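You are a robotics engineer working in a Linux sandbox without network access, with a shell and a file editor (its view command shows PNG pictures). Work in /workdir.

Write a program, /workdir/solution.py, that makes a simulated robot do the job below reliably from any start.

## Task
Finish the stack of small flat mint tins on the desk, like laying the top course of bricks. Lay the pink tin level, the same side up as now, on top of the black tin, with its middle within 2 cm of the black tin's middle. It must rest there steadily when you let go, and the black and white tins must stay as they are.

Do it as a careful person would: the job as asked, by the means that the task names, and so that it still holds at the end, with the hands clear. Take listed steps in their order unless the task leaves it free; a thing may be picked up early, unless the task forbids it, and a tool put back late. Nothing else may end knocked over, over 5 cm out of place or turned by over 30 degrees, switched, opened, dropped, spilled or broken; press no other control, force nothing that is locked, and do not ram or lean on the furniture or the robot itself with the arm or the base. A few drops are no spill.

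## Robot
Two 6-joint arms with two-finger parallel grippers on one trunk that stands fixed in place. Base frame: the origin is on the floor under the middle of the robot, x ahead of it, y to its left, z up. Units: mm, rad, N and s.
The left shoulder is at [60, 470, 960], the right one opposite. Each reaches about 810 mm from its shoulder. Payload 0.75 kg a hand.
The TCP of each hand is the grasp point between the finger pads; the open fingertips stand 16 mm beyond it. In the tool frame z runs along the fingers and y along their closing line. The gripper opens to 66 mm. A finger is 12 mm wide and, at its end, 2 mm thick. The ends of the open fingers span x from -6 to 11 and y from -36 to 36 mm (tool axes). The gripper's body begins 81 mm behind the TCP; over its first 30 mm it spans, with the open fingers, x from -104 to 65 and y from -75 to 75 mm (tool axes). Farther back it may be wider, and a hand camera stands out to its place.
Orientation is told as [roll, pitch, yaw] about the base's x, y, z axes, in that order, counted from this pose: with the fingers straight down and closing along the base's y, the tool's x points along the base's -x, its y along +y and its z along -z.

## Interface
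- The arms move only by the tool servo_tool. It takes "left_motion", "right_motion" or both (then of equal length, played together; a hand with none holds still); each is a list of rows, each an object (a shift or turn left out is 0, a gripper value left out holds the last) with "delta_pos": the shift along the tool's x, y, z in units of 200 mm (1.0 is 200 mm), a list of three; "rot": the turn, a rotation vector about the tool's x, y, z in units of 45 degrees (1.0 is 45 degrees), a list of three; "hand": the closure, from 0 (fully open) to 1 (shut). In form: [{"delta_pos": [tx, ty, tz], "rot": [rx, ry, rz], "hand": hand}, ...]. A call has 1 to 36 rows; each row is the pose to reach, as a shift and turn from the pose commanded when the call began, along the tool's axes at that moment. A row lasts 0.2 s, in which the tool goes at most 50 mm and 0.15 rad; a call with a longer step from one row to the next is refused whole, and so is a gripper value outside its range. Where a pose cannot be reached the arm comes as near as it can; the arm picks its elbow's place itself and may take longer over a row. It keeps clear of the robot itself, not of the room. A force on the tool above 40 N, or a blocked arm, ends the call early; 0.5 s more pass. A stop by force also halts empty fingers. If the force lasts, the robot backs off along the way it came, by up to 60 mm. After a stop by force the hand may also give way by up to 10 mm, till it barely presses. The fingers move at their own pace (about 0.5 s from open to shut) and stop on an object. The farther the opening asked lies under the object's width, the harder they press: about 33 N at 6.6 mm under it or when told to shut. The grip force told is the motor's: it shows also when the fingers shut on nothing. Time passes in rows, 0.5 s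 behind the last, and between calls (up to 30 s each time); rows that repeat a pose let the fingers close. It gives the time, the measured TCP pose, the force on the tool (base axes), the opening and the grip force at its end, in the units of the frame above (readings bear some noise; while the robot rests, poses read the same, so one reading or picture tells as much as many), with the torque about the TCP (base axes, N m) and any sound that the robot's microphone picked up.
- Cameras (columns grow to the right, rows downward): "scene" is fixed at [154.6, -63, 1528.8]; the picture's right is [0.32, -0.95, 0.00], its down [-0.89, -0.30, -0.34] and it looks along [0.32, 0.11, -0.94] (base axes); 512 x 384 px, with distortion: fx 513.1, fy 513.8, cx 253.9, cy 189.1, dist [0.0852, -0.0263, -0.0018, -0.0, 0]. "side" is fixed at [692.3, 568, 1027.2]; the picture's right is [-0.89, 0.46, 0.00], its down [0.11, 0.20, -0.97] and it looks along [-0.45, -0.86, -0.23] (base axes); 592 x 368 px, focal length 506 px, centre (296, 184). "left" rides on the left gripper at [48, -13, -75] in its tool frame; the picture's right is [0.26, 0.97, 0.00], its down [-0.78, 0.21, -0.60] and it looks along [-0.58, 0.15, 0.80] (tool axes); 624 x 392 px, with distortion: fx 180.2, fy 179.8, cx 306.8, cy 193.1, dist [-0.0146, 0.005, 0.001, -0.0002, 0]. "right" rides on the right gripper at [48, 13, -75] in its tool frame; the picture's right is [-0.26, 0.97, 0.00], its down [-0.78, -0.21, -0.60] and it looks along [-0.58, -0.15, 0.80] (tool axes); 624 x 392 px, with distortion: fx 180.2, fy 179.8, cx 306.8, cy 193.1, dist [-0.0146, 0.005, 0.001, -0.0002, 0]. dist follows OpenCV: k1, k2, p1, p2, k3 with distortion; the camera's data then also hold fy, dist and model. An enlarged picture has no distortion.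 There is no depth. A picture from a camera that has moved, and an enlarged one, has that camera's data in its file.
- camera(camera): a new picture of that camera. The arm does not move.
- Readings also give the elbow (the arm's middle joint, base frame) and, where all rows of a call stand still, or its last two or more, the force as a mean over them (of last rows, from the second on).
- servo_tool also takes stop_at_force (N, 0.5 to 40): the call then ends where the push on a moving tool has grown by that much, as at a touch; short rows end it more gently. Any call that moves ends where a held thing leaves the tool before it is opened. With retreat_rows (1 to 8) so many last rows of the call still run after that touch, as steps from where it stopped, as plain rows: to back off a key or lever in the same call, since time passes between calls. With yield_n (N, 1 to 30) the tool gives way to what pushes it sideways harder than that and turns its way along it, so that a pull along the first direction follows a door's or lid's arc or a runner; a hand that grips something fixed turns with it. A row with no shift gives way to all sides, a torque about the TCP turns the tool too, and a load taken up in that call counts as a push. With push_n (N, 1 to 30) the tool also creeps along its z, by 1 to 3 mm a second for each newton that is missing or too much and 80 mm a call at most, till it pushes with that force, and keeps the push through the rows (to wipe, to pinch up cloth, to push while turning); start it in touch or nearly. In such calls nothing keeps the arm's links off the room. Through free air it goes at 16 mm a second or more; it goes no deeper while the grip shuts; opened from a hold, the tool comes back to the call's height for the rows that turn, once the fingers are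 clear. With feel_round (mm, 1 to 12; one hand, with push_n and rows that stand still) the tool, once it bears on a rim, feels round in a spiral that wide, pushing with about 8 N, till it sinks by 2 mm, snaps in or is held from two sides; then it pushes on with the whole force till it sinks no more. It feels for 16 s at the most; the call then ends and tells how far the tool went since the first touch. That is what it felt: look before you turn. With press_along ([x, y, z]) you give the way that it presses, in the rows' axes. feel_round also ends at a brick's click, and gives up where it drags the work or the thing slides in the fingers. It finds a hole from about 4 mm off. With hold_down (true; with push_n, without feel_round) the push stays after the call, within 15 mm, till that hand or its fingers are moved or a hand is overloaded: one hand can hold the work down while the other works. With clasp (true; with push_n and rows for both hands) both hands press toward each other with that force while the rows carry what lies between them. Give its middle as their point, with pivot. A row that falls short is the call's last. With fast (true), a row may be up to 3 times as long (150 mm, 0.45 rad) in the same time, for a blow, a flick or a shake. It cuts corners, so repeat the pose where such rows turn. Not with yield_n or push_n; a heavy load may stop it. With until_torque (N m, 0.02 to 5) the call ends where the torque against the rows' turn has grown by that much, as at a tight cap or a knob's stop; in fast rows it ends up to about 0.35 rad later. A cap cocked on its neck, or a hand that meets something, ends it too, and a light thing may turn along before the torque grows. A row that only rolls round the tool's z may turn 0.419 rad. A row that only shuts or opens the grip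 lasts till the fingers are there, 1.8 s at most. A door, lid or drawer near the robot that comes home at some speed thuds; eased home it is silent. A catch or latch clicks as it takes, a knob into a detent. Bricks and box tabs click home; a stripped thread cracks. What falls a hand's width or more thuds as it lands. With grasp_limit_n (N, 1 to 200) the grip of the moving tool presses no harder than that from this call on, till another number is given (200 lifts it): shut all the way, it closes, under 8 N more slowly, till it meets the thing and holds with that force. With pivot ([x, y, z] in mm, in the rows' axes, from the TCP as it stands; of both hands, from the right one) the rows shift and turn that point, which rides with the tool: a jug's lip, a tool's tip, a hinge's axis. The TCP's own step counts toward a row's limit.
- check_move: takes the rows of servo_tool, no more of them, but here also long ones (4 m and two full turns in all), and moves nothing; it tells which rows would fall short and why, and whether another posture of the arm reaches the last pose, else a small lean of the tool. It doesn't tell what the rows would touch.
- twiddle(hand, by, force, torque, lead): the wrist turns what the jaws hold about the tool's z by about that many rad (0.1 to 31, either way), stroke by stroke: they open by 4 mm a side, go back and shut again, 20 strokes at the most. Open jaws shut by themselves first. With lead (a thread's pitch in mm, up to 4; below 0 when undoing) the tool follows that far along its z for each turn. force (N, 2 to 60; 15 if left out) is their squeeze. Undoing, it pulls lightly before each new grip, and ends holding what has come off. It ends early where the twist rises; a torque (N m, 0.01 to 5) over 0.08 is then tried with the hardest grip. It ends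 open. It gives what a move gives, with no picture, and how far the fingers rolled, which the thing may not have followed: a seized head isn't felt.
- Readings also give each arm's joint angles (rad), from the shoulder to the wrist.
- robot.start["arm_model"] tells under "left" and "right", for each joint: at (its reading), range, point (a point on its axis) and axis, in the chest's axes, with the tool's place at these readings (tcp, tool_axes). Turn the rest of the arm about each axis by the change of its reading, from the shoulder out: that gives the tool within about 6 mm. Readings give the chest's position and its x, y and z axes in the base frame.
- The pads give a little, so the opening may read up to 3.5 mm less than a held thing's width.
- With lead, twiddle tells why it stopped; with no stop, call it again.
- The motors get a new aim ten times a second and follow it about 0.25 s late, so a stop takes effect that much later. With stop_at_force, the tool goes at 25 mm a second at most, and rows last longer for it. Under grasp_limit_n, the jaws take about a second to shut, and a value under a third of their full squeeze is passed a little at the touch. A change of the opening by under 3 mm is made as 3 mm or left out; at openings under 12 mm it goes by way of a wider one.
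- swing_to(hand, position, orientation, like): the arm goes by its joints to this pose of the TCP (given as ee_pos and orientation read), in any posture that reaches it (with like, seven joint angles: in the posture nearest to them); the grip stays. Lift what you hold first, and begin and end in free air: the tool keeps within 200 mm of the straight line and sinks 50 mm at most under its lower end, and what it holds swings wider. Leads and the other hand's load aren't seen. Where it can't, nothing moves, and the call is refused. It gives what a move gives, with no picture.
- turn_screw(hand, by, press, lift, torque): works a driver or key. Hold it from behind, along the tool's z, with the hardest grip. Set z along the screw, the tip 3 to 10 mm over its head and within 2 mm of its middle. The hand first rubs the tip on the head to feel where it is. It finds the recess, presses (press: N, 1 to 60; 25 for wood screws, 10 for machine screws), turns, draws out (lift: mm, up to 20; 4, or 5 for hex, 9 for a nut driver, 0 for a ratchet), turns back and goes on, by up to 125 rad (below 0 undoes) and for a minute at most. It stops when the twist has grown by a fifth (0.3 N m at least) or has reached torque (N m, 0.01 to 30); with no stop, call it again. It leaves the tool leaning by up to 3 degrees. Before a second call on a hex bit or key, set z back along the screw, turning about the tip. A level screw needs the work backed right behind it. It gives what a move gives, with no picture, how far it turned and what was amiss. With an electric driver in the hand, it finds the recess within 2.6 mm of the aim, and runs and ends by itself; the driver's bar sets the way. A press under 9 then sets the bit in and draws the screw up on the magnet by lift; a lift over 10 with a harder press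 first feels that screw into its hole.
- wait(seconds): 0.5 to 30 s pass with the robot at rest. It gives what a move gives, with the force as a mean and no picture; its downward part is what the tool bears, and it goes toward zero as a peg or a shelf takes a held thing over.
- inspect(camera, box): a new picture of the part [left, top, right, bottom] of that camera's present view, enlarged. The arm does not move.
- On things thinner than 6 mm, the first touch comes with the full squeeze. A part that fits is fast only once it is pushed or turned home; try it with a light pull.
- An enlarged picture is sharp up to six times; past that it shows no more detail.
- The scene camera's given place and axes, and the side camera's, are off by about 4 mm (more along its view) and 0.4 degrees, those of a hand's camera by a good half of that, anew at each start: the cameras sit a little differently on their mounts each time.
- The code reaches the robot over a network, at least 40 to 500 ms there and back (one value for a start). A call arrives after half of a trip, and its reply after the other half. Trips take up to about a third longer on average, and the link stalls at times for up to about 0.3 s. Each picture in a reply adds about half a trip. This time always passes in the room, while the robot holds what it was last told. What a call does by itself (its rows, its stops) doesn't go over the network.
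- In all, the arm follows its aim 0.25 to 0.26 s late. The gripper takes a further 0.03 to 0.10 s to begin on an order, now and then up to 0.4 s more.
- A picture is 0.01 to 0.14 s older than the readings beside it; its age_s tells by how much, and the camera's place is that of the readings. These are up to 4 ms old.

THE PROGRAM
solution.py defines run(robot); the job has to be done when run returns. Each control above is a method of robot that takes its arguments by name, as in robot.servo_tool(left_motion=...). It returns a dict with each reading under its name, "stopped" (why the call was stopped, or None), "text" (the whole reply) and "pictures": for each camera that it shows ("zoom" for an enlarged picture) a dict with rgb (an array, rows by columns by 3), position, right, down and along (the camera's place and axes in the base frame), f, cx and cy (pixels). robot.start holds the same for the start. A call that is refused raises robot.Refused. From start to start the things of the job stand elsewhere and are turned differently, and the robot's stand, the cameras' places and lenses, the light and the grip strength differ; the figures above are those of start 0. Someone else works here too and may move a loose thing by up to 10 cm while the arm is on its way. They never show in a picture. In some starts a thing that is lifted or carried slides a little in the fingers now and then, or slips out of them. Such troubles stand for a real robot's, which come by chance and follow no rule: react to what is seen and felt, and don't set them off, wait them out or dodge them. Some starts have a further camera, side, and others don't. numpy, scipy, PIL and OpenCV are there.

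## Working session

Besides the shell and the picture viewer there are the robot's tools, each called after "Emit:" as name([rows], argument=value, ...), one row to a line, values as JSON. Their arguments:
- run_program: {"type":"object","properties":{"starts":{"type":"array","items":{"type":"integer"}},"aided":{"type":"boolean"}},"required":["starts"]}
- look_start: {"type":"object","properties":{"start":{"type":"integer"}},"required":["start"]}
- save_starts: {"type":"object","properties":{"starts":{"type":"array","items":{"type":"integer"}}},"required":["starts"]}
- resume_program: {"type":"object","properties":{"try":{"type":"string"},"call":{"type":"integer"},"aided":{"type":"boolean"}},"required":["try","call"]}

Start 0 reads:
clock: 0.0
left_ee_pos: [382.5, 169.1, 960.2]
left_orientation: [0.009, 0.009, -0.004]
left_force: [0.0, -0.8, -0.3]
left_wrist_torque: [-0.08, -0.05, 0.01]
left_finger_gap: 66.0
left_grasp_force: 0.1
left_joint angles: [0.75, 0.319, 0.0, 1.473, 0.0, 1.361, 0.747]
left_elbow: [171.1, 367.1, 1226.0]
right_ee_pos: [385.7, -161.6, 967.1]
right_orientation: [-0.011, 0.01, 0.0]
right_force: [0.1, 1.1, 1.7]
right_wrist_torque: [0.0, 0.06, 0.0]
right_finger_gap: 66.0
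right_grasp_force: 0.0
right_joint angles: [0.759, 0.342, 0.0, 1.415, 0.0, 1.398, 0.757]
right_elbow: [174.0, -362.1, 1223.1]
chest position: [0.1, 0.0, 960.0]
chest axes: [[1.0, -0.0004, 0.0], [0.0004, 1.0, 0.0], [0.0, 0.0, 1.0]]
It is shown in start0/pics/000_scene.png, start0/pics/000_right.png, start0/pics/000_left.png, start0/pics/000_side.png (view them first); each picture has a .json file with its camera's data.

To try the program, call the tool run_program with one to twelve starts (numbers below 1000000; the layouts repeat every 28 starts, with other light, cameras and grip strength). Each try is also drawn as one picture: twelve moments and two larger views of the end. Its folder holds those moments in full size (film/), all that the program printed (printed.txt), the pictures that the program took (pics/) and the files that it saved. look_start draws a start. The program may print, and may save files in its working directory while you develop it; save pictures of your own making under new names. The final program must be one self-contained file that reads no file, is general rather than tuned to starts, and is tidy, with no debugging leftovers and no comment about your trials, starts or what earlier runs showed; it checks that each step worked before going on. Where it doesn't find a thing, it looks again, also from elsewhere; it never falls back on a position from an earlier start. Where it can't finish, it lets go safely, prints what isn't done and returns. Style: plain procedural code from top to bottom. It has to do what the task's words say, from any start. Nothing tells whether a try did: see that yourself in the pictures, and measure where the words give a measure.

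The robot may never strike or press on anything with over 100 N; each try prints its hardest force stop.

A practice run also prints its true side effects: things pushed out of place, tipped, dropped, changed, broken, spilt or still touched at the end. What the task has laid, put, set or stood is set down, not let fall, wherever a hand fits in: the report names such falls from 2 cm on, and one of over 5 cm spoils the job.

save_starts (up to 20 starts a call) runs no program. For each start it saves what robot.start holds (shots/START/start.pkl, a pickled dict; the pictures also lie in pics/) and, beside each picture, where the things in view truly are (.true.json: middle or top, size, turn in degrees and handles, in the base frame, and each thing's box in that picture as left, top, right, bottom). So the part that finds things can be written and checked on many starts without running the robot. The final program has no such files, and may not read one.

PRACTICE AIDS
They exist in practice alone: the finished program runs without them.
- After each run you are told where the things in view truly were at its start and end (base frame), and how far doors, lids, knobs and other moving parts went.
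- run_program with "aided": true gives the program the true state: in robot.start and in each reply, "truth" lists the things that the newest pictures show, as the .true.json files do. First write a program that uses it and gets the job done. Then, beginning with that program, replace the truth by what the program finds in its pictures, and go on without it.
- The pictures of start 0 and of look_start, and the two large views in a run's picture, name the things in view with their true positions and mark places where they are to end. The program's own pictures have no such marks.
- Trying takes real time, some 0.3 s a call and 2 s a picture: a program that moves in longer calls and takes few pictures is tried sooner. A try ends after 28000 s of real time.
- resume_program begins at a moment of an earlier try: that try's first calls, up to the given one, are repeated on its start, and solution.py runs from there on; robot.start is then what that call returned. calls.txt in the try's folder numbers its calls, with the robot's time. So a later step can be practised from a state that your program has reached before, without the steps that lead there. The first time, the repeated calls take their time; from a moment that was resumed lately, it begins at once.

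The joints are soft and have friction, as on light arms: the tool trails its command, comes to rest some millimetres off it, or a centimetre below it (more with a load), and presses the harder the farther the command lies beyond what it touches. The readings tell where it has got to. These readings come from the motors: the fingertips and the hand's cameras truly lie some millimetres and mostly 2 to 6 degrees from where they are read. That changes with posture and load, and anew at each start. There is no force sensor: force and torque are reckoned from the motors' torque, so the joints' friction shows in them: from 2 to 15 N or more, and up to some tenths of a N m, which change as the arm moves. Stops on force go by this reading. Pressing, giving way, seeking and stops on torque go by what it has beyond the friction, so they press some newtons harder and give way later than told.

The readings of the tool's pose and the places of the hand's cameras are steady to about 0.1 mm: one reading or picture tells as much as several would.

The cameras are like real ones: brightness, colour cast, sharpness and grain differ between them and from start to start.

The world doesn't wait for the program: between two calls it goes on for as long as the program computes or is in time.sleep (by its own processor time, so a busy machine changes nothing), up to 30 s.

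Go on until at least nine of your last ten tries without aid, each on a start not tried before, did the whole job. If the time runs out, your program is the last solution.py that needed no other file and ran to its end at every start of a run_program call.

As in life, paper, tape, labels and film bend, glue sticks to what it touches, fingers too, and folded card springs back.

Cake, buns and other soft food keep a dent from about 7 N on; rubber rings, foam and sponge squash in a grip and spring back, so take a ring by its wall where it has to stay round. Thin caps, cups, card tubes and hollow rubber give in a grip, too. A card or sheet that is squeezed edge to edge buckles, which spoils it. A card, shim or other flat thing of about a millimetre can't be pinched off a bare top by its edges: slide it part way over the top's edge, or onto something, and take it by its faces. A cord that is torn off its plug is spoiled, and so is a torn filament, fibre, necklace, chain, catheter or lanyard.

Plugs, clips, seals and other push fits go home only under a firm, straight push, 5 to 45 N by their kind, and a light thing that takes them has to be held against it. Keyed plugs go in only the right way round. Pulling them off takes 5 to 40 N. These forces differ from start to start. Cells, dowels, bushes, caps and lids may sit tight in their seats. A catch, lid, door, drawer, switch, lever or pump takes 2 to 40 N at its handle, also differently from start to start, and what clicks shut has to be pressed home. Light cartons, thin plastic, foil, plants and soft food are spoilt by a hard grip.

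```bash
cd /workdir; ls -laR . | head -50; cat start0/pics/*.json
```

```text
.:
total 16
drwxr-xr-x  4 agent agent 4096 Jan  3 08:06 .
drwxr-xr-x 22 root  root  4096 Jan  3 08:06 ..
drwxr-xr-x  2 agent agent 4096 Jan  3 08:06 pics
drwxr-xr-x  3 agent agent 4096 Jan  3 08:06 start0

./pics:
total 8
drwxr-xr-x 2 agent agent 4096 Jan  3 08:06 .
drwxr-xr-x 4 agent agent 4096 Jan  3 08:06 ..

./start0:
total 12
drwxr-xr-x 3 agent agent 4096 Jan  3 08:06 .
drwxr-xr-x 4 agent agent 4096 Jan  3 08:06 ..
drwxr-xr-x 2 agent agent 4096 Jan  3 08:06 pics

./start0/pics:
total 1324
drwxr-xr-x 2 agent agent   4096 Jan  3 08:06 .
drwxr-xr-x 3 agent agent   4096 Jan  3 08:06 ..
-rw-r--r-- 1 agent agent    273 Jan  1  1970 000_left.json
-rw-r--r-- 1 agent agent 304829 Jan  1  1970 000_left.png
-rw-r--r-- 1 agent agent    275 Jan  1  1970 000_right.json
-rw-r--r-- 1 agent agent 360737 Jan  1  1970 000_right.png
-rw-r--r-- 1 agent agent    270 Jan  1  1970 000_scene.json
-rw-r--r-- 1 agent agent 308925 Jan  1  1970 000_scene.png
-rw-r--r-- 1 agent agent    196 Jan  1  1970 000_side.json
-rw-r--r-- 1 agent agent 347077 Jan  1  1970 000_side.png
{"position": [335.1, 156.1, 1034.6], "right": [-0.2547, 0.9669, 0.0101], "down": [0.7808, 0.1996, 0.5921], "along": [0.5706, 0.1588, -0.8057], "f": 180.2, "cx": 306.8, "cy": 193.1, "fy": 179.8, "dist": [-0.0146, 0.005, 0.001, -0.0002, 0], "model": "radial", "age_s": 0.027}{"position": [338.4, -148.4, 1042.0], "right": [0.2548, 0.9669, -0.0129], "down": [0.7813, -0.1979, 0.5919], "along": [0.5698, -0.1609, -0.8059], "f": 180.2, "cx": 306.8, "cy": 193.1, "fy": 179.8, "dist": [-0.0146, 0.005, 0.001, -0.0002, 0], "model": "radial", "age_s": 0.04}{"position": [154.6, -63.0, 1528.8], "right": [0.318, -0.9481, 0.0], "down": [-0.891, -0.2988, -0.3418], "along":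 [0.324, 0.1087, -0.9398], "f": 513.1, "cx": 253.9, "cy": 189.1, "fy": 513.8, "dist": [0.0852, -0.0263, -0.0018, -0.0, 0], "model": "radial", "age_s": 0.068}{"position": [692.3, 568.0, 1027.2], "right": [-0.8859, 0.4639, 0.0], "down": [0.1061, 0.2027, -0.9735], "along": [-0.4516, -0.8624, -0.2288], "f": 505.5, "cx": 296.0, "cy": 184.0, "age_s": 0.105}
```

View /workdir/start0/pics/000_scene.png

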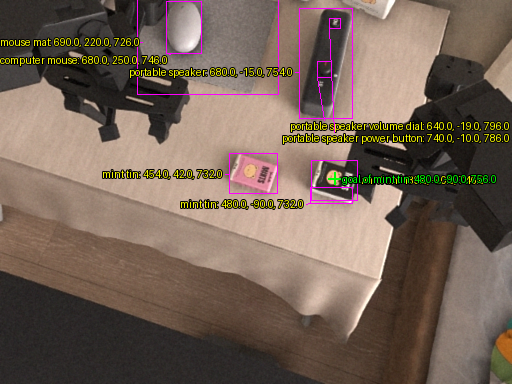

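View /workdir/start0/pics/000_right.png

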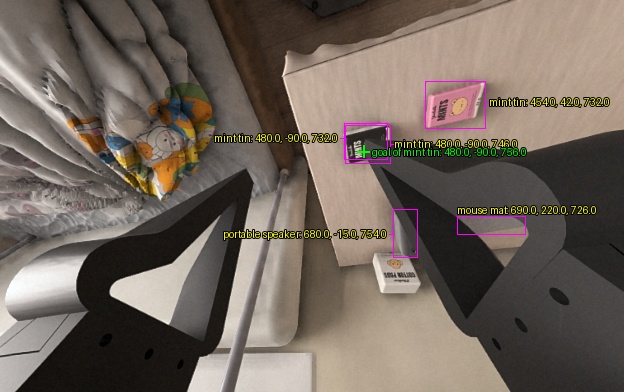

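View /workdir/start0/pics/000_left.png

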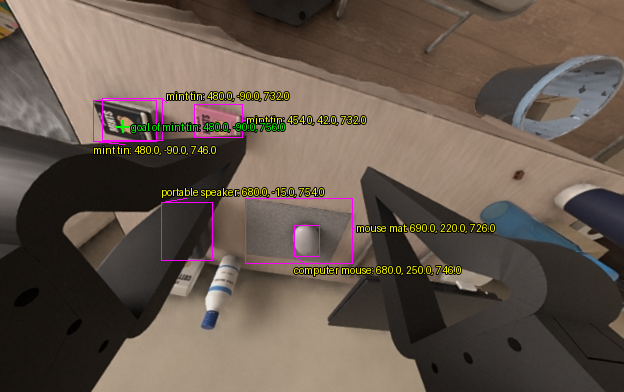

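View /workdir/start0/pics/000_side.png

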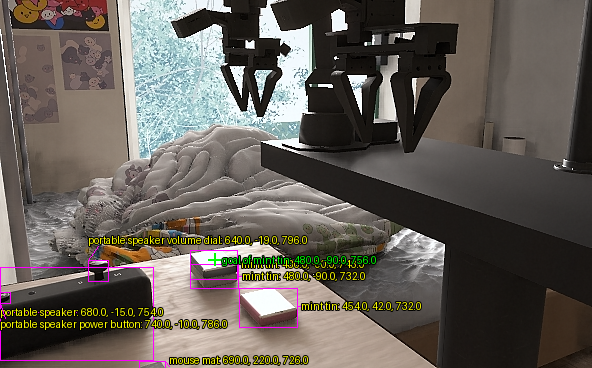

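Emit:
save_starts(starts=[0,1,2,3,4,5,6,7,8,9,10,11,12,13,14,15,16,17,18,19])

```text
shots/0: start.pkl, pics/000_scene.true.json, pics/000_right.true.json, pics/000_left.true.json, pics/000_side.true.json
shots/1: start.pkl, pics/000_scene.true.json, pics/000_right.true.json, pics/000_left.true.json, pics/000_side.true.json
shots/2: start.pkl, pics/000_scene.true.json, pics/000_right.true.json, pics/000_left.true.json, pics/000_side.true.json
shots/3: start.pkl, pics/000_scene.true.json, pics/000_right.true.json, pics/000_left.true.json, pics/000_side.true.json
shots/4: start.pkl, pics/000_scene.true.json, pics/000_right.true.json, pics/000_left.true.json, pics/000_side.true.json
shots/5: start.pkl, pics/000_scene.true.json, pics/000_right.true.json, pics/000_left.true.json, pics/000_side.true.json
shots/6: start.pkl, pics/000_scene.true.json, pics/000_right.true.json, pics/000_left.true.json, pics/000_side.true.json
shots/7: start.pkl, pics/000_scene.true.json, pics/000_right.true.json, pics/000_left.true.json, pics/000_side.true.json
shots/8: start.pkl, pics/000_scene.true.json, pics/000_right.true.json, pics/000_left.true.json, pics/000_side.true.json
shots/9: start.pkl, pics/000_scene.true.json, pics/000_right.true.json, pics/000_left.true.json, pics/000_side.true.json
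shots/10: start.pkl, pics/000_scene.true.json, pics/000_right.true.json, pics/000_left.true.json, pics/000_side.true.json
shots/11: start.pkl, pics/000_scene.true.json, pics/000_right.true.json, pics/000_left.true.json, pics/000_side.true.json
shots/12: start.pkl, pics/000_scene.true.json, pics/000_right.true.json, pics/000_left.true.json, pics/000_side.true.json
shots/13: start.pkl, pics/000_scene.true.json, pics/000_right.true.json, pics/000_left.true.json, pics/000_side.true.json
shots/14: start.pkl, pics/000_scene.true.json, pics/000_right.true.json, pics/000_left.true.json, pics/000_side.true.json
shots/15: start.pkl, pics/000_scene.true.json, pics/000_right.true.json, pics/000_left.true.json, pics/000_side.true.json
shots/16: start.pkl, pics/000_scene.true.json, pics/000_right.true.json, pics/000_left.true.json, pics/000_side.true.json
shots/17: start.pkl, pics/000_scene.true.json, pics/000_right.true.json, pics/000_left.true.json, pics/000_side.true.json
shots/18: start.pkl, pics/000_scene.true.json, pics/000_right.true.json, pics/000_left.true.json, pics/000_side.true.json
shots/19: start.pkl, pics/000_scene.true.json, pics/000_right.true.json, pics/000_left.true.json, pics/000_side.true.json
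```

```bash
cd /workdir; ls -R shots/0; cat shots/0/pics/000_scene.true.json; python -c "
import pickle
d=pickle.load(open('shots/0/start.pkl','rb'))
for k,v in d.items():
    if k=='pictures':
        for c,p in v.items(): print(c,{a:(b if a!='rgb' else b.shape) for a,b in p.items()})
    else: print(k,v)
"; nproc; free -g; python -c "import cv2,scipy,numpy,sys;print(cv2.__version__,scipy.__version__,numpy.__version__,sys.version)"; pip list 2>/dev/null | head -50
```

```text
shots/0:
pics
start.pkl

shots/0/pics:
000_left.json
000_left.png
000_left.true.json
000_right.json
000_right.png
000_right.true.json
000_scene.json
000_scene.png
000_scene.true.json
000_side.json
000_side.png
000_side.true.json
{"time_s": 0.0, "things": [{"name": "mint tin", "centre": [454.0, 42.0, 732.0], "size": [50.0, 70.0, 14.0], "yaw": 180.0, "tilt": 0, "foot_top_z": [725.0, 739.0], "box": [229, 153, 277, 193]}, {"name": "mint tin", "centre": [480.0, -90.0, 746.0], "size": [50.0, 70.0, 14.0], "yaw": 180.0, "tilt": 0, "foot_top_z": [739.0, 753.0], "box": [311, 160, 357, 200]}, {"name": "mint tin", "centre": [480.0, -90.0, 732.0], "size": [50.0, 70.0, 14.0], "yaw": 180.0, "tilt": 0, "foot_top_z": [725.0, 739.0], "box": [310, 187, 352, 203]}, {"name": "portable speaker volume dial", "centre": [640.0, -19.0, 796.0], "handles": [[640.0, -19.0, 800.0]], "moves": "turns", "axis": [0.0, 0.0, -1.0], "pivot": [640.0, -19.0, 783.0], "now": 0.0, "shut_open": [0.0, 180.0], "box": [317, 61, 331, 77]}, {"name": "computer mouse", "centre": [680.0, 250.0, 746.0], "size": [105.0, 62.0, 36.0], "yaw": -160.0, "tilt": 0, "foot_top_z": [728.0, 764.0], "box": [166, 1, 201, 53]}, {"name": "mouse mat", "centre": [690.0, 220.0, 726.0], "size": [200.0, 240.0, 3.0], "yaw": -176.0, "tilt": 0, "foot_top_z": [725.0, 728.0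], "box": [137, -9, 278, 94]}, {"name": "portable speaker", "centre": [680.0, -15.0, 754.0], "size": [190.0, 55.0, 58.0], "yaw": -175.0, "tilt": 0, "foot_top_z": [725.0, 783.0], "box": [299, 8, 352, 118]}, {"name": "portable speaker power button", "centre": [740.0, -10.0, 786.0], "handles": [[740.0, -10.0, 788.0]], "moves": "slides", "axis": [0.0, 0.0, -1.0], "now": -0.0, "shut_open": [0.0, 2.0], "box": [329, 18, 340, 28]}]}stopped None
text clock: 0.0
left_ee_pos: [382.5, 169.1, 960.2]
left_orientation: [0.009, 0.009, -0.004]
left_force: [0.0, -0.8, -0.3]
left_wrist_torque: [-0.08, -0.05, 0.01]
left_finger_gap: 66.0
left_grasp_force: 0.1
left_joint angles: [0.75, 0.319, 0.0, 1.473, 0.0, 1.361, 0.747]
left_elbow: [171.1, 367.1, 1226.0]
right_ee_pos: [385.7, -161.6, 967.1]
right_orientation: [-0.011, 0.01, 0.0]
right_force: [0.1, 1.1, 1.7]
right_wrist_torque: [0.0, 0.06, 0.0]
right_finger_gap: 66.0
right_grasp_force: 0.0
right_joint angles: [0.759, 0.342, 0.0, 1.415, 0.0, 1.398, 0.757]
right_elbow: [174.0, -362.1, 1223.1]
chest position: [0.1, 0.0, 960.0]
chest axes: [[1.0, -0.0004, 0.0], [0.0004, 1.0, 0.0], [0.0, 0.0, 1.0]]
clock 0.0
left_ee_pos [382.5, 169.1, 960.2]
left_orientation [0.009, 0.009, -0.004]
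left_force [0.0, -0.8, -0.3]
left_wrist_torque [-0.08, -0.05, 0.01]
left_finger_gap 66.0
left_grasp_force 0.1
left_joint angles [0.75, 0.319, 0.0, 1.473, 0.0, 1.361, 0.747]
left_elbow [171.1, 367.1, 1226.0]
right_ee_pos [385.7, -161.6, 967.1]
right_orientation [-0.011, 0.01, 0.0]
right_force [0.1, 1.1, 1.7]
right_wrist_torque [0.0, 0.06, 0.0]
right_finger_gap 66.0
right_grasp_force 0.0
right_joint angles [0.759, 0.342, 0.0, 1.415, 0.0, 1.398, 0.757]
right_elbow [174.0, -362.1, 1223.1]
chest position [0.1, 0.0, 960.0]
chest axes [[1.0, -0.0004, 0.0], [0.0004, 1.0, 0.0], [0.0, 0.0, 1.0]]
scene {'position': array([ 154.6,  -63. , 1528.8]), 'right': array([ 0.318 , -0.9481,  0.    ]), 'down': array([-0.891 , -0.2988, -0.3418]), 'along': array([ 0.324 ,  0.1087, -0.9398]), 'f': 513.1, 'cx': 253.9, 'cy': 189.1, 'fy': 513.8, 'dist': array([ 0.0852, -0.0263, -0.0018, -0.    ,  0.    ]), 'model': 'radial', 'age_s': 0.068, 'rgb': (384, 512, 3)}
right {'position': array([ 338.4, -148.4, 1042. ]), 'right': array([ 0.2548,  0.9669, -0.0129]), 'down': array([ 0.7813, -0.1979,  0.5919]), 'along': array([ 0.5698, -0.1609, -0.8059]), 'f': 180.2, 'cx': 306.8, 'cy': 193.1, 'fy': 179.8, 'dist': array([-0.0146,  0.005 ,  0.001 , -0.0002,  0.    ]), 'model': 'radial', 'age_s': 0.04, 'rgb': (392, 624, 3)}
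left {'position': array([ 335.1,  156.1, 1034.6]), 'right': array([-0.2547,  0.9669,  0.0101]), 'down': array([0.7808, 0.1996, 0.5921]), 'along': array([ 0.5706,  0.1588, -0.8057]), 'f': 180.2, 'cx': 306.8, 'cy': 193.1, 'fy': 179.8, 'dist': array([-0.0146,  0.005 ,  0.001 , -0.0002,  0.    ]), 'model': 'radial', 'age_s': 0.027, 'rgb': (392, 624, 3)}
side {'position': array([ 692.3,  568. , 1027.2]), 'right': array([-0.8859,  0.4639,  0.    ]), 'down': array([ 0.1061,  0.2027, -0.9735]), 'along': array([-0.4516, -0.8624, -0.2288]), 'f': 505.5, 'cx': 296.0, 'cy': 184.0, 'age_s': 0.105, 'rgb': (368, 592, 3)}
arm_model {'left': {'at': [0.75049, 0.32009, 0.0, 1.47271, 0.00017, 1.36188, 0.74735], 'range': [[-3.05433, 3.05433], [-1.81514, 1.22173], [0.0, 0.0], [0.03491, 3.10669], [-3.05433, 3.05433], [-1.8326, 2.19911], [-3.05433, 3.05433]], 'point': [[60.0, 470.0, -48.1], [60.0, 470.0, 0.0], [60.0, 470.0, 0.0], [170.4, 367.1, 266.0], [313.1, 234.0, 222.0], [384.4, 167.5, 200.0], [383.4, 168.4, 95.2]], 'axis': [[0.0, 0.0, -1.0], [0.682, 0.7313, 0.0], [0.0, 0.0, 0.0], [0.682, 0.7313, 0.0], [-0.7134, 0.6653, 0.2202], [0.682, 0.7314, -0.0002], [0.0097, -0.0087, 0.9999]], 'slides': [False, False, False, False, False, False, False], 'tcp': [382.5, 169.2, 0.2], 'tool_axes': [[-1.0, 0.0023, 0.0089], [0.0024, 1.0, 0.0087], [-0.0089, 0.0087, -0.9999]]}, 'right': {'at': [0.75869, 0.34261, 0.0, 1.41564, -0.00035, 1.39853, 0.75782], 'range': [[-3.05433, 3.05433], [-1.81514, 1.22173], [0.0, 0.0], [0.03491, 3.10669], [-3.05433, 3.05433], [-1.8326, 2.19911], [-3.05433, 3.05433]], 'point': [[60.0, -470.0, -48.0], [60.0, -470.0, 0.0], [60.0, -470.0, 0.0], [173.8, -362.1, 262.6], [316.4, -226.9, 225.3], [387.7, -159.3, 206.7], [386.6, -160.4, 102.0]], 'axis': [[0.0, 0.0, 1.0], [-0.688, 0.7257, 0.0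], [0.0, 0.0, 0.0], [-0.688, 0.7257, 0.0], [0.713, 0.676, -0.1862], [-0.6881, 0.7256, -0.0003], [-0.0107, -0.0106, -0.9999]], 'slides': [False, False, False, False, False, False, False], 'tcp': [385.6, -161.4, 7.0], 'tool_axes': [[-1.0, -0.0002, 0.01], [-0.0003, 0.9999, -0.0106], [-0.01, -0.0106, -0.9999]]}}
2
               total        used        free      shared  buff/cache   available
Mem:               3           0           3           0           0           3
Swap:              0           0           0
4.12.0 1.16.1 2.3.5 3.13.15 (main, Aug  5 2026, 12:25:43) [GCC 15.3.0]
```

```bash
cd /workdir; cat > summ.py <<'E'
import pickle,json,glob,os,sys
import numpy as np
for s in sorted(int(x) for x in os.listdir('shots')):
    if len(sys.argv)>1 and s<int(sys.argv[1]): continue
    d=pickle.load(open(f'shots/{s}/start.pkl','rb'))
    th={}
    for f in glob.glob(f'shots/{s}/pics/*.true.json'):
        for t in json.load(open(f))['things']:
            th[(t['name'],tuple(t['centre']))]=t
    print('==',s,list(d['pictures']),d['left_ee_pos'],d['right_ee_pos'],d['chest position'],d['pictures']['scene']['position'],d['pictures']['scene']['f'],d['pictures']['scene']['rgb'].shape,d['pictures']['left']['rgb'].shape,d['pictures']['left']['f'])
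    for t in th.values():
        if 'tin' in t['name']: print('    ',t['name'],t['centre'],t['size'],t['yaw'],t['tilt'])
    print('    ',[(t['name'],[int(x) for x in t['centre']]) for t in th.values() if 'tin' not in t['name'] and 'size' in t])
E
python summ.py
cat > mont.py <<'E'
import sys,cv2,numpy as np
out=sys.argv[1]; cols=int(sys.argv[2]); fs=sys.argv[3:]
ims=[cv2.imread(f) for f in fs]
h=max(i.shape[0] for i in ims); w=max(i.shape[1] for i in ims)
rows=(len(ims)+cols-1)//cols
M=np.zeros((rows*h,cols*w,3),np.uint8)
for k,(i,f) in enumerate(zip(ims,fs)):
    r,c=divmod(k,cols); M[r*h:r*h+i.shape[0],c*w:c*w+i.shape[1]]=i
    cv2.putText(M,f[-34:],(c*w+3,r*h+12),0,0.45,(0,255,0),1)
cv2.imwrite(out,M)
E
mkdir -p v; python mont.py v/s_a.png 3 shots/{0,1,2,3,4,5,6,7,8}/pics/000_scene.png;python mont.py v/s_b.png 3 shots/{9,10,11,12,13,14,15,16,17,18,19}/pics/000_scene.png
```

```text
== 0 ['scene', 'right', 'left', 'side'] [382.5, 169.1, 960.2] [385.7, -161.6, 967.1] [0.1, 0.0, 960.0] [ 154.6  -63.  1528.8] 513.1 (384, 512, 3) (392, 624, 3) 180.2
     mint tin [454.0, 42.0, 732.0] [50.0, 70.0, 14.0] 180.0 0
     mint tin [480.0, -90.0, 746.0] [50.0, 70.0, 14.0] 180.0 0
     mint tin [480.0, -90.0, 732.0] [50.0, 70.0, 14.0] 180.0 0
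     [('computer mouse', [680, 250, 746]), ('mouse mat', [690, 220, 726]), ('portable speaker', [680, -15, 754])]
== 1 ['scene', 'right', 'left', 'side'] [414.0, 54.2, 937.8] [459.3, -282.7, 925.1] [-0.1, 0.0, 960.1] [ 234.2 -141.8 1560.9] 513.1 (384, 512, 3) (392, 624, 3) 180.2
     mint tin [545.0, -66.0, 732.0] [50.0, 70.0, 14.0] 180.0 0
     mint tin [480.0, -90.0, 746.0] [50.0, 70.0, 14.0] 180.0 0
     mint tin [480.0, -90.0, 732.0] [50.0, 70.0, 14.0] 180.0 0
     [('portable speaker', [680, -15, 754]), ('computer mouse', [680, 250, 746]), ('mouse mat', [690, 220, 726])]
== 2 ['scene', 'right', 'left', 'side'] [335.0, 113.8, 1024.1] [331.8, -122.7, 991.4] [0.1, -0.2, 960.0] [ 510.1  -90.9 1560.2] 487.2 (384, 512, 3) (392, 624, 3) 180.2
     mint tin [431.0, 94.0, 732.0] [50.0, 70.0, 14.0] 180.0 0
     mint tin [530.0, -90.0, 746.0] [50.0, 70.0, 14.0] 180.0 0
     mint tin [530.0, -90.0, 732.0] [50.0, 70.0, 14.0] 180.0 0
     []
== 3 ['scene', 'right', 'left', 'side'] [376.2, 183.4, 1002.7] [334.0, -117.0, 994.1] [0.1, 0.1, 959.9] [ 585.9   -7.5 1533.2] 513.1 (384, 512, 3) (392, 624, 3) 180.2
     mint tin [480.0, 97.0, 732.0] [50.0, 70.0, 14.0] 180.0 0
     mint tin [480.0, -90.0, 746.0] [50.0, 70.0, 14.0] 180.0 0
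     mint tin [480.0, -90.0, 732.0] [50.0, 70.0, 14.0] 180.0 0
     [('computer mouse', [680, 250, 746]), ('mouse mat', [690, 220, 726]), ('portable speaker', [680, -15, 754])]
== 4 ['scene', 'right', 'left', 'side'] [434.8, 212.5, 954.9] [412.1, -195.5, 961.3] [0.2, -0.0, 960.0] [ 173.2  -53.1 1568.5] 513.1 (384, 512, 3) (392, 624, 3) 180.2
     mint tin [485.0, 129.0, 732.0] [50.0, 70.0, 14.0] 180.0 0
     mint tin [480.0, -90.0, 746.0] [50.0, 70.0, 14.0] 180.0 0
     mint tin [480.0, -90.0, 732.0] [50.0, 70.0, 14.0] 180.0 0
     [('computer mouse', [680, 250, 746]), ('mouse mat', [690, 220, 726]), ('portable speaker', [680, -15, 754]), ('laptop', [737, 510, 848]), ('laptop stand', [729, 510, 789]), ('bottle cap', [490, 650, 876])]
== 5 ['scene', 'right', 'left', 'side'] [382.8, 235.9, 1012.1] [391.7, -145.5, 937.5] [-0.2, 0.1, 960.0] [ 613.7   13.6 1601.5] 513.1 (384, 512, 3) (392, 624, 3) 180.2
     mint tin [602.0, 166.0, 732.0] [50.0, 70.0, 14.0] 180.0 0
     mint tin [530.0, -90.0, 746.0] [50.0, 70.0, 14.0] 180.0 0
     mint tin [530.0, -90.0, 732.0] [50.0, 70.0, 14.0] 180.0 0
     [('portable speaker', [730, -15, 754]), ('computer mouse', [730, 250, 746])]
== 6 ['scene', 'right', 'left', 'side'] [335.7, 113.0, 1006.9] [388.5, -224.6, 1013.7] [0.1, -0.1, 960.1] [ 172.7 -130.1 1533.2] 513.1 (384, 512, 3) (392, 624, 3) 180.2
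     mint tin [441.0, -20.0, 732.0] [50.0, 70.0, 14.0] -180.0 0
     mint tin [530.0, -90.0, 746.0] [50.0, 70.0, 14.0] -180.0 0
     mint tin [530.0, -90.0, 732.0] [50.0, 70.0, 14.0] -180.0 0
     []
== 7 ['scene', 'right', 'left', 'side'] [392.1, 143.7, 969.0] [374.8, -185.2, 1003.4] [0.0, 0.0, 960.1] [ 464.8  -44.3 1613.1] 513.1 (384, 512, 3) (392, 624, 3) 180.2
     mint tin [546.0, 137.0, 732.0] [50.0, 70.0, 14.0] 180.0 0
     mint tin [530.0, -90.0, 746.0] [50.0, 70.0, 14.0] 180.0 0
     mint tin [530.0, -90.0, 732.0] [50.0, 70.0, 14.0] 180.0 0
     [('computer mouse', [730, 250, 746]), ('mouse mat', [740, 220, 726]), ('portable speaker', [730, -15, 754])]
== 8 ['scene', 'right', 'left', 'side'] [412.7, 180.0, 946.3] [440.5, -257.3, 944.3] [0.0, -0.0, 960.0] [ 678.7  -96.1 1522.3] 513.1 (384, 512, 3) (392, 624, 3) 180.2
     mint tin [536.0, 39.0, 732.0] [50.0, 70.0, 14.0] -180.0 0
     mint tin [530.0, -90.0, 746.0] [50.0, 70.0, 14.0] -180.0 0
     mint tin [530.0, -90.0, 732.0] [50.0, 70.0, 14.0] -180.0 0
     [('computer mouse', [730, 250, 746]), ('mouse mat', [740, 220, 726]), ('portable speaker', [730, -15, 754])]
== 9 ['scene', 'right', 'left', 'side'] [419.4, 287.1, 948.5] [389.9, -149.5, 924.0] [-0.0, -0.1, 960.2] [ 138.1   51.9 1561.9] 513.1 (384, 512, 3) (392, 624, 3) 180.2
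     mint tin [500.0, 193.0, 732.0] [50.0, 70.0, 14.0] -180.0 0
     mint tin [480.0, -90.0, 746.0] [50.0, 70.0, 14.0] -180.0 0
     mint tin [480.0, -90.0, 732.0] [50.0, 70.0, 14.0] -180.0 0
     [('computer mouse', [680, 250, 746]), ('mouse mat', [690, 220, 726]), ('portable speaker', [680, -15, 754]), ('bottle cap', [490, 650, 876]), ('hair clip', [400, 610, 728]), ('drinking bottle', [490, 650, 806]), ('laptop', [737, 510, 848]), ('laptop stand', [729, 510, 789])]
== 10 ['scene', 'right', 'left', 'side'] [396.0, 133.4, 948.9] [319.3, -152.8, 1033.9] [0.0, -0.1, 959.9] [ 123.1  125.  1523.1] 482.8 (384, 512, 3) (392, 624, 3) 180.2
     mint tin [405.0, 39.0, 732.0] [50.0, 70.0, 14.0] 180.0 0
     mint tin [480.0, -90.0, 746.0] [50.0, 70.0, 14.0] 180.0 0
     mint tin [480.0, -90.0, 732.0] [50.0, 70.0, 14.0] 180.0 0
     [('computer mouse', [680, 250, 746]), ('portable speaker', [680, -15, 754]), ('mouse mat', [690, 220, 726])]
== 11 ['scene', 'right', 'left', 'side'] [315.3, 728.6, 1006.6] [379.2, -175.1, 930.0] [0.2, 0.1, 959.9] [ 674.7  231.1 1793.7] 394.3 (384, 512, 3) (392, 624, 3) 180.2
     mint tin [589.0, 141.0, 732.0] [50.0, 70.0, 14.0] 180.0 0
     mint tin [530.0, -90.0, 746.0] [50.0, 70.0, 14.0] 180.0 0
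     mint tin [530.0, -90.0, 732.0] [50.0, 70.0, 14.0] 180.0 0
     [('cup lid', [460, 770, 894]), ('takeaway cup', [460, 770, 805]), ('bottle cap', [540, 650, 876]), ('drinking bottle', [540, 650, 806]), ('small card box', [570, 800, 767]), ('portable speaker', [730, -15, 754])]
== 12 ['scene', 'right', 'left', 'side'] [341.1, 93.5, 969.3] [379.9, -172.9, 937.3] [0.1, 0.1, 960.2] [ 584.6  -86.4 1560. ] 513.1 (384, 512, 3) (392, 624, 3) 180.2
     mint tin [541.0, 29.0, 732.0] [50.0, 70.0, 14.0] 180.0 0
     mint tin [480.0, -90.0, 746.0] [50.0, 70.0, 14.0] 180.0 0
     mint tin [480.0, -90.0, 732.0] [50.0, 70.0, 14.0] 180.0 0
     [('portable speaker', [680, -15, 754]), ('computer mouse', [680, 250, 746]), ('mouse mat', [690, 220, 726])]
== 13 ['scene', 'right', 'left', 'side'] [447.3, 261.0, 957.9] [405.9, -96.1, 934.8] [0.0, 0.0, 959.9] [ 670.8  124.6 1544.7] 513.1 (384, 512, 3) (392, 624, 3) 180.2
     mint tin [509.0, 199.0, 732.0] [50.0, 70.0, 14.0] -180.0 0
     mint tin [530.0, -90.0, 746.0] [50.0, 70.0, 14.0] -180.0 0
     mint tin [530.0, -90.0, 732.0] [50.0, 70.0, 14.0] -180.0 0
     [('computer mouse', [730, 250, 746]), ('mouse mat', [740, 220, 726]), ('portable speaker', [730, -15, 754]), ('bottle cap', [540, 650, 876]), ('hair clip', [450, 610, 728]), ('drinking bottle', [540, 650, 806]), ('laptop', [787, 510, 848]), ('laptop stand', [779, 510, 789])]
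== 14 ['scene', 'right', 'left', 'side'] [321.5, 148.9, 1030.2] [359.4, -213.9, 963.3] [-0.1, -0.0, 960.1] [ 324.   -94.  1572.5] 513.1 (384, 512, 3) (392, 624, 3) 180.2
     mint tin [477.0, 34.0, 732.0] [50.0, 70.0, 14.0] 180.0 0
     mint tin [530.0, -90.0, 746.0] [50.0, 70.0, 14.0] 180.0 0
     mint tin [530.0, -90.0, 732.0] [50.0, 70.0, 14.0] 180.0 0
     []
== 15 ['scene', 'right', 'left', 'side'] [386.5, 159.5, 948.3] [323.1, -145.7, 999.8] [0.0, 0.2, 960.0] [ 199.6  -25.9 1565.2] 513.1 (384, 512, 3) (392, 624, 3) 180.2
     mint tin [537.0, 143.0, 732.0] [50.0, 70.0, 14.0] -180.0 0
     mint tin [530.0, -90.0, 746.0] [50.0, 70.0, 14.0] -180.0 0
     mint tin [530.0, -90.0, 732.0] [50.0, 70.0, 14.0] -180.0 0
     [('computer mouse', [730, 250, 746]), ('mouse mat', [740, 220, 726]), ('portable speaker', [730, -15, 754])]
== 16 ['scene', 'right', 'left', 'side'] [326.4, 139.0, 1015.5] [325.6, -139.3, 1009.1] [-0.2, -0.1, 960.0] [ 560.5   52.2 1543.1] 513.1 (384, 512, 3) (392, 624, 3) 180.2
     mint tin [398.0, 138.0, 732.0] [50.0, 70.0, 14.0] -180.0 0
     mint tin [480.0, -90.0, 746.0] [50.0, 70.0, 14.0] -180.0 0
     mint tin [480.0, -90.0, 732.0] [50.0, 70.0, 14.0] -180.0 0
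     []
== 17 ['scene', 'right', 'left', 'side'] [377.2, 181.1, 970.6] [427.0, -224.0, 969.8] [-0.1, 0.1, 959.8] [ 490.7 -195.9 1584. ] 513.1 (384, 512, 3) (392, 624, 3) 180.2
     mint tin [550.0, 112.0, 732.0] [50.0, 70.0, 14.0] -180.0 0
     mint tin [530.0, -90.0, 746.0] [50.0, 70.0, 14.0] -180.0 0
     mint tin [530.0, -90.0, 732.0] [50.0, 70.0, 14.0] -180.0 0
     [('computer mouse', [730, 250, 746]), ('portable speaker', [730, -15, 754]), ('mouse mat', [740, 220, 726])]
== 18 ['scene', 'right', 'left', 'side'] [414.7, 252.0, 1022.3] [402.6, -111.2, 954.6] [0.1, -0.1, 960.2] [ 272.1  216.4 1580.9] 513.1 (384, 512, 3) (392, 624, 3) 180.2
     mint tin [422.0, 169.0, 732.0] [50.0, 70.0, 14.0] 180.0 0
     mint tin [480.0, -90.0, 746.0] [50.0, 70.0, 14.0] 180.0 0
     mint tin [480.0, -90.0, 732.0] [50.0, 70.0, 14.0] 180.0 0
     [('portable speaker', [680, -15, 754]), ('computer mouse', [680, 250, 746]), ('mouse mat', [690, 220, 726]), ('bottle cap', [490, 650, 876])]
== 19 ['scene', 'right', 'left', 'side'] [447.3, 249.3, 947.4] [332.5, -122.2, 1011.6] [-0.0, -0.0, 960.0] [ 153.5  209.8 1544.4] 513.1 (384, 512, 3) (392, 624, 3) 180.2
     mint tin [472.0, 108.0, 732.0] [50.0, 70.0, 14.0] 180.0 0
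     mint tin [530.0, -90.0, 746.0] [50.0, 70.0, 14.0] 180.0 0
     mint tin [530.0, -90.0, 732.0] [50.0, 70.0, 14.0] 180.0 0
     [('computer mouse', [730, 250, 746]), ('mouse mat', [740, 220, 726]), ('bottle cap', [540, 650, 876]), ('hair clip', [450, 610, 728]), ('portable speaker', [730, -15, 754]), ('drinking bottle', [540, 650, 806]), ('laptop', [787, 510, 848]), ('laptop stand', [779, 510, 789])]
```

View /workdir/v/s_a.png

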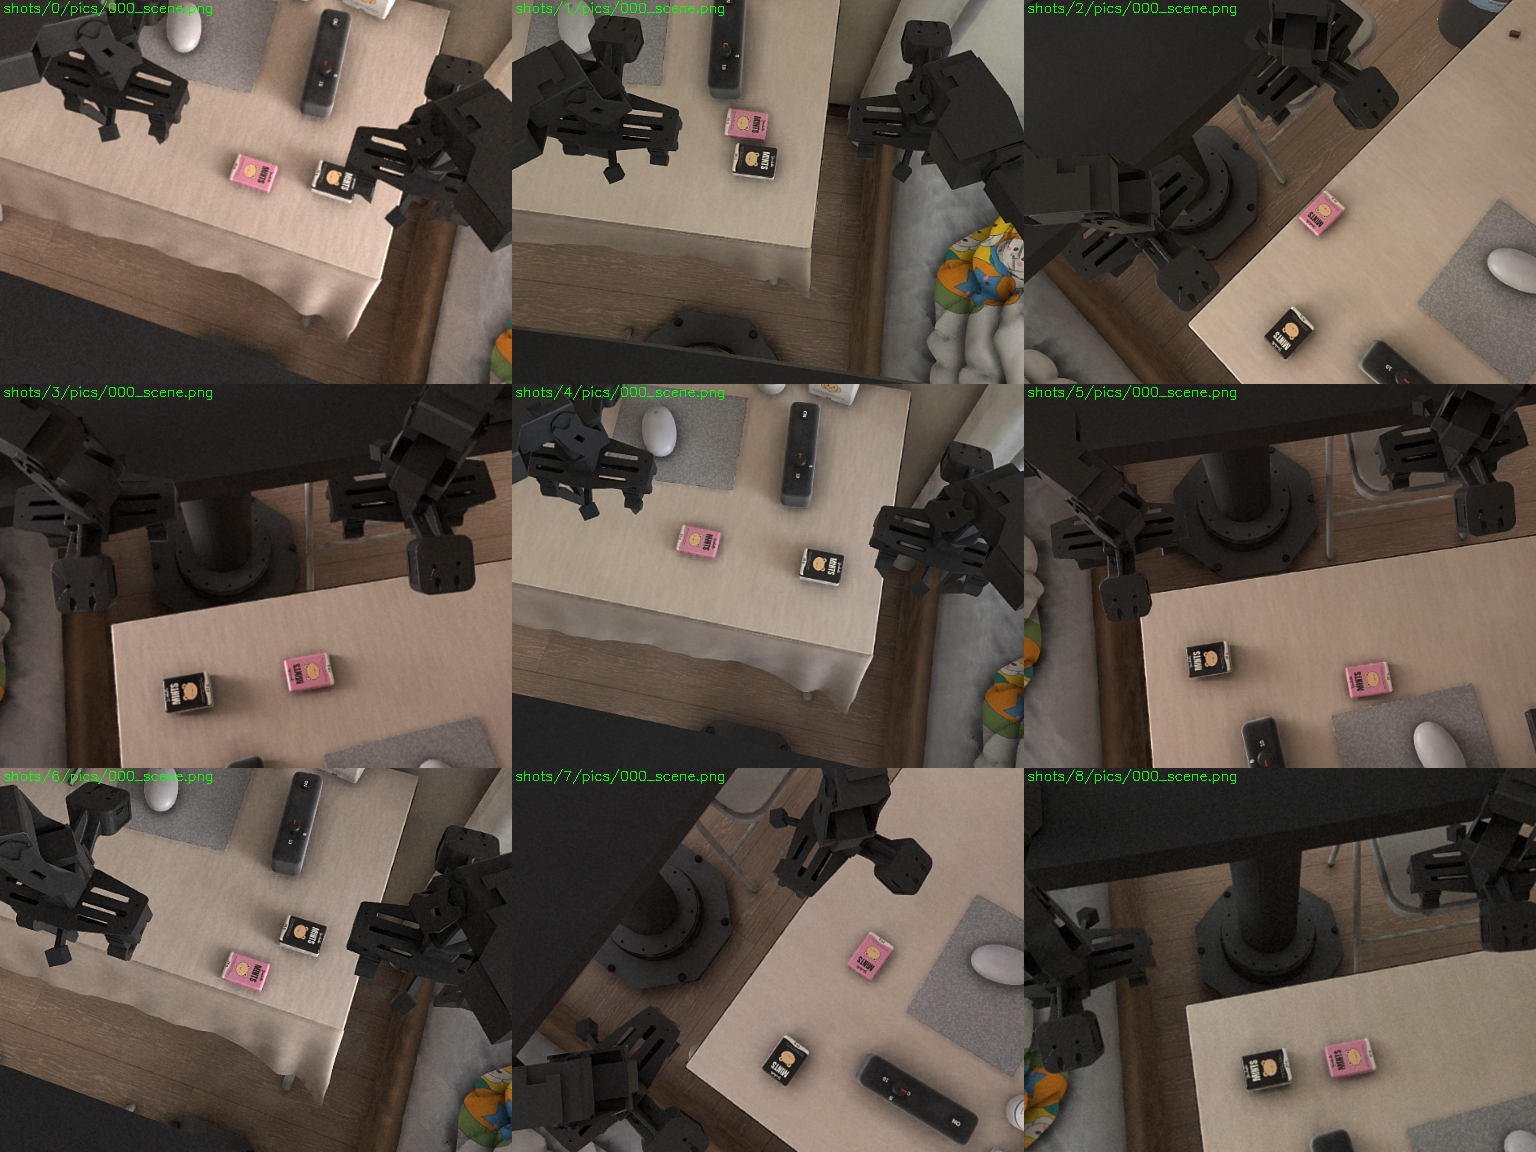

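View /workdir/v/s_b.png

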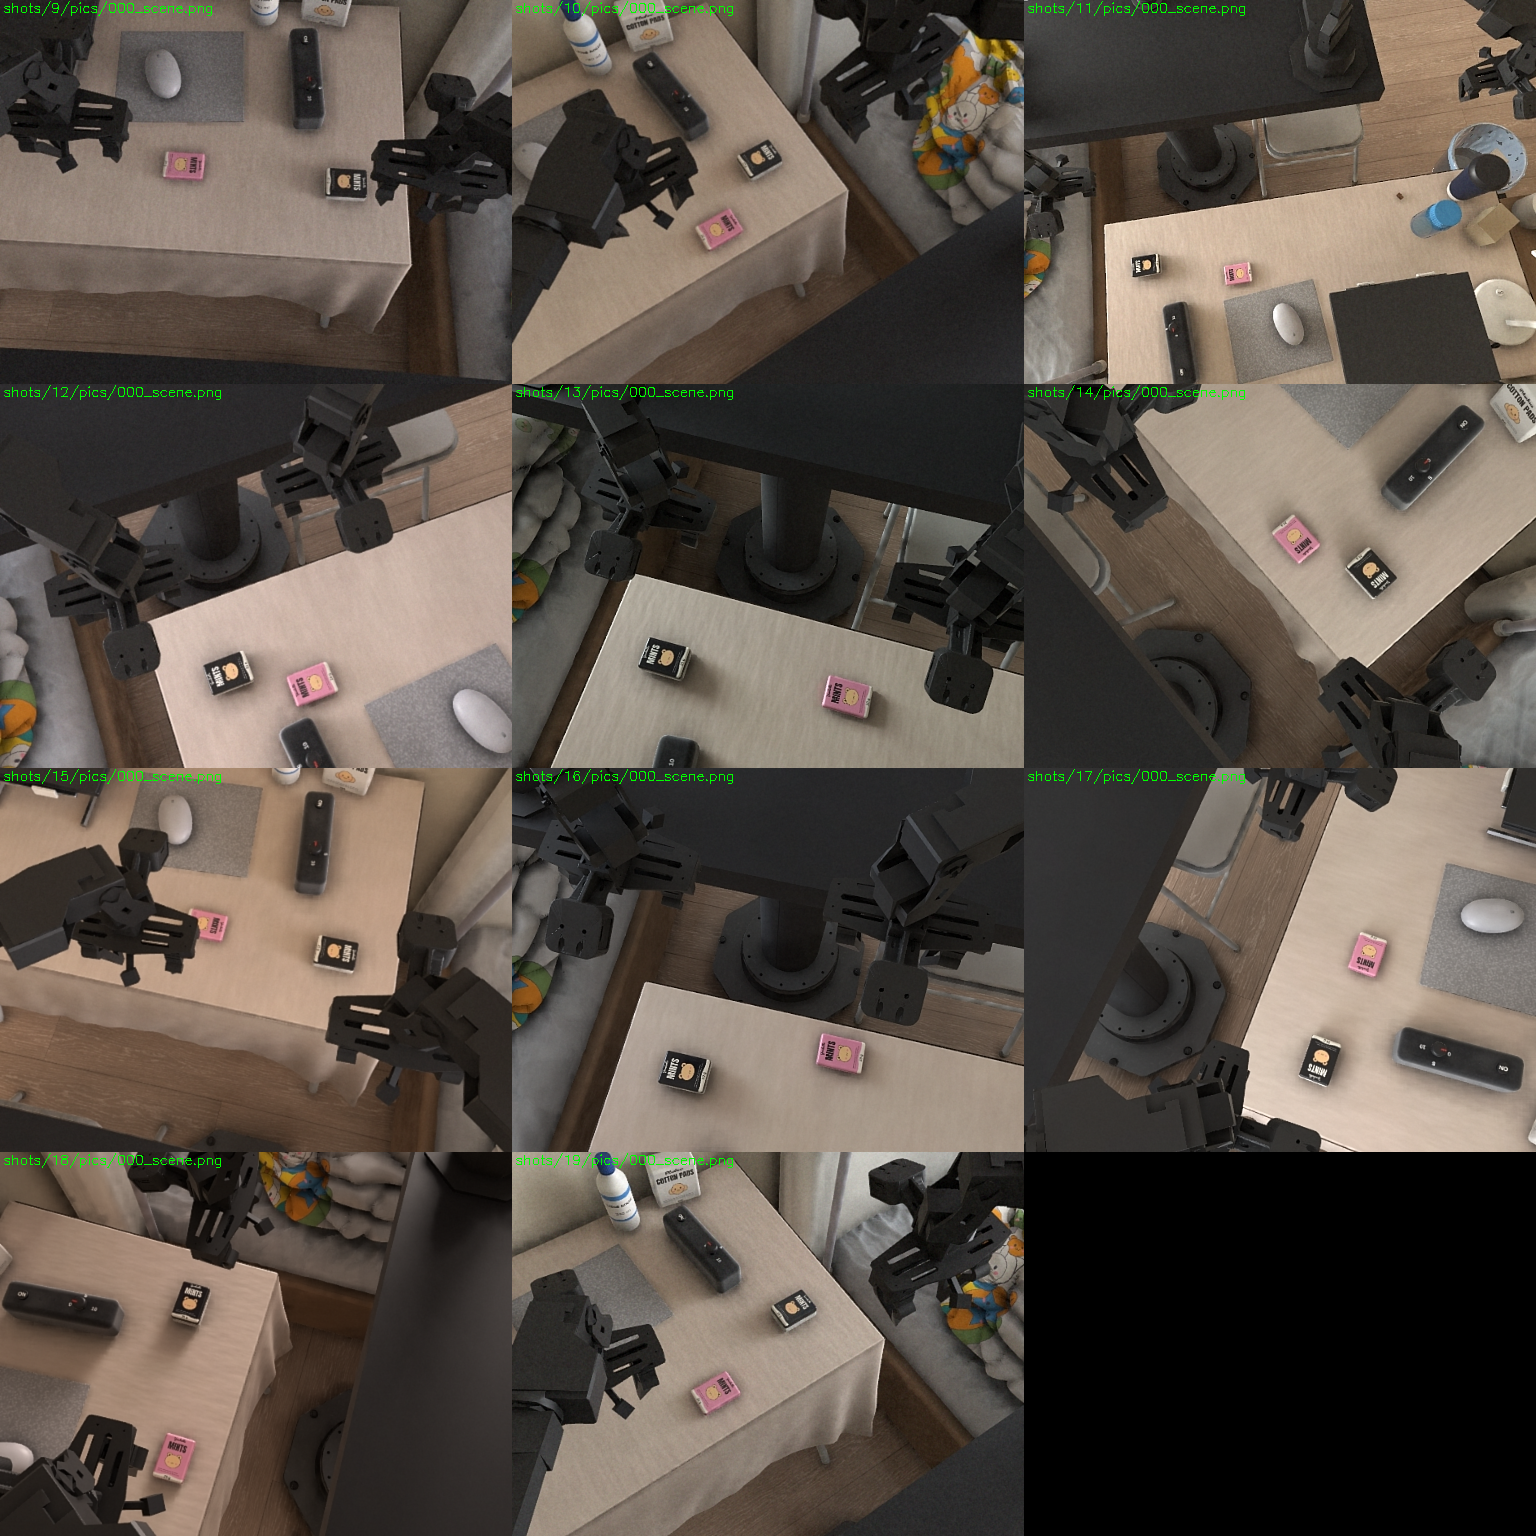

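```bash
cd /workdir; python mont.py v/r_a.png 3 shots/{0,1,2,3,4,5}/pics/000_right.png shots/{0,1,2,3,4,5}/pics/000_left.png;python mont.py v/side.png 3 shots/{0,1,2,3,4,5,6,7,8,9,10,11}/pics/000_side.png
```

```text
(no output)
```

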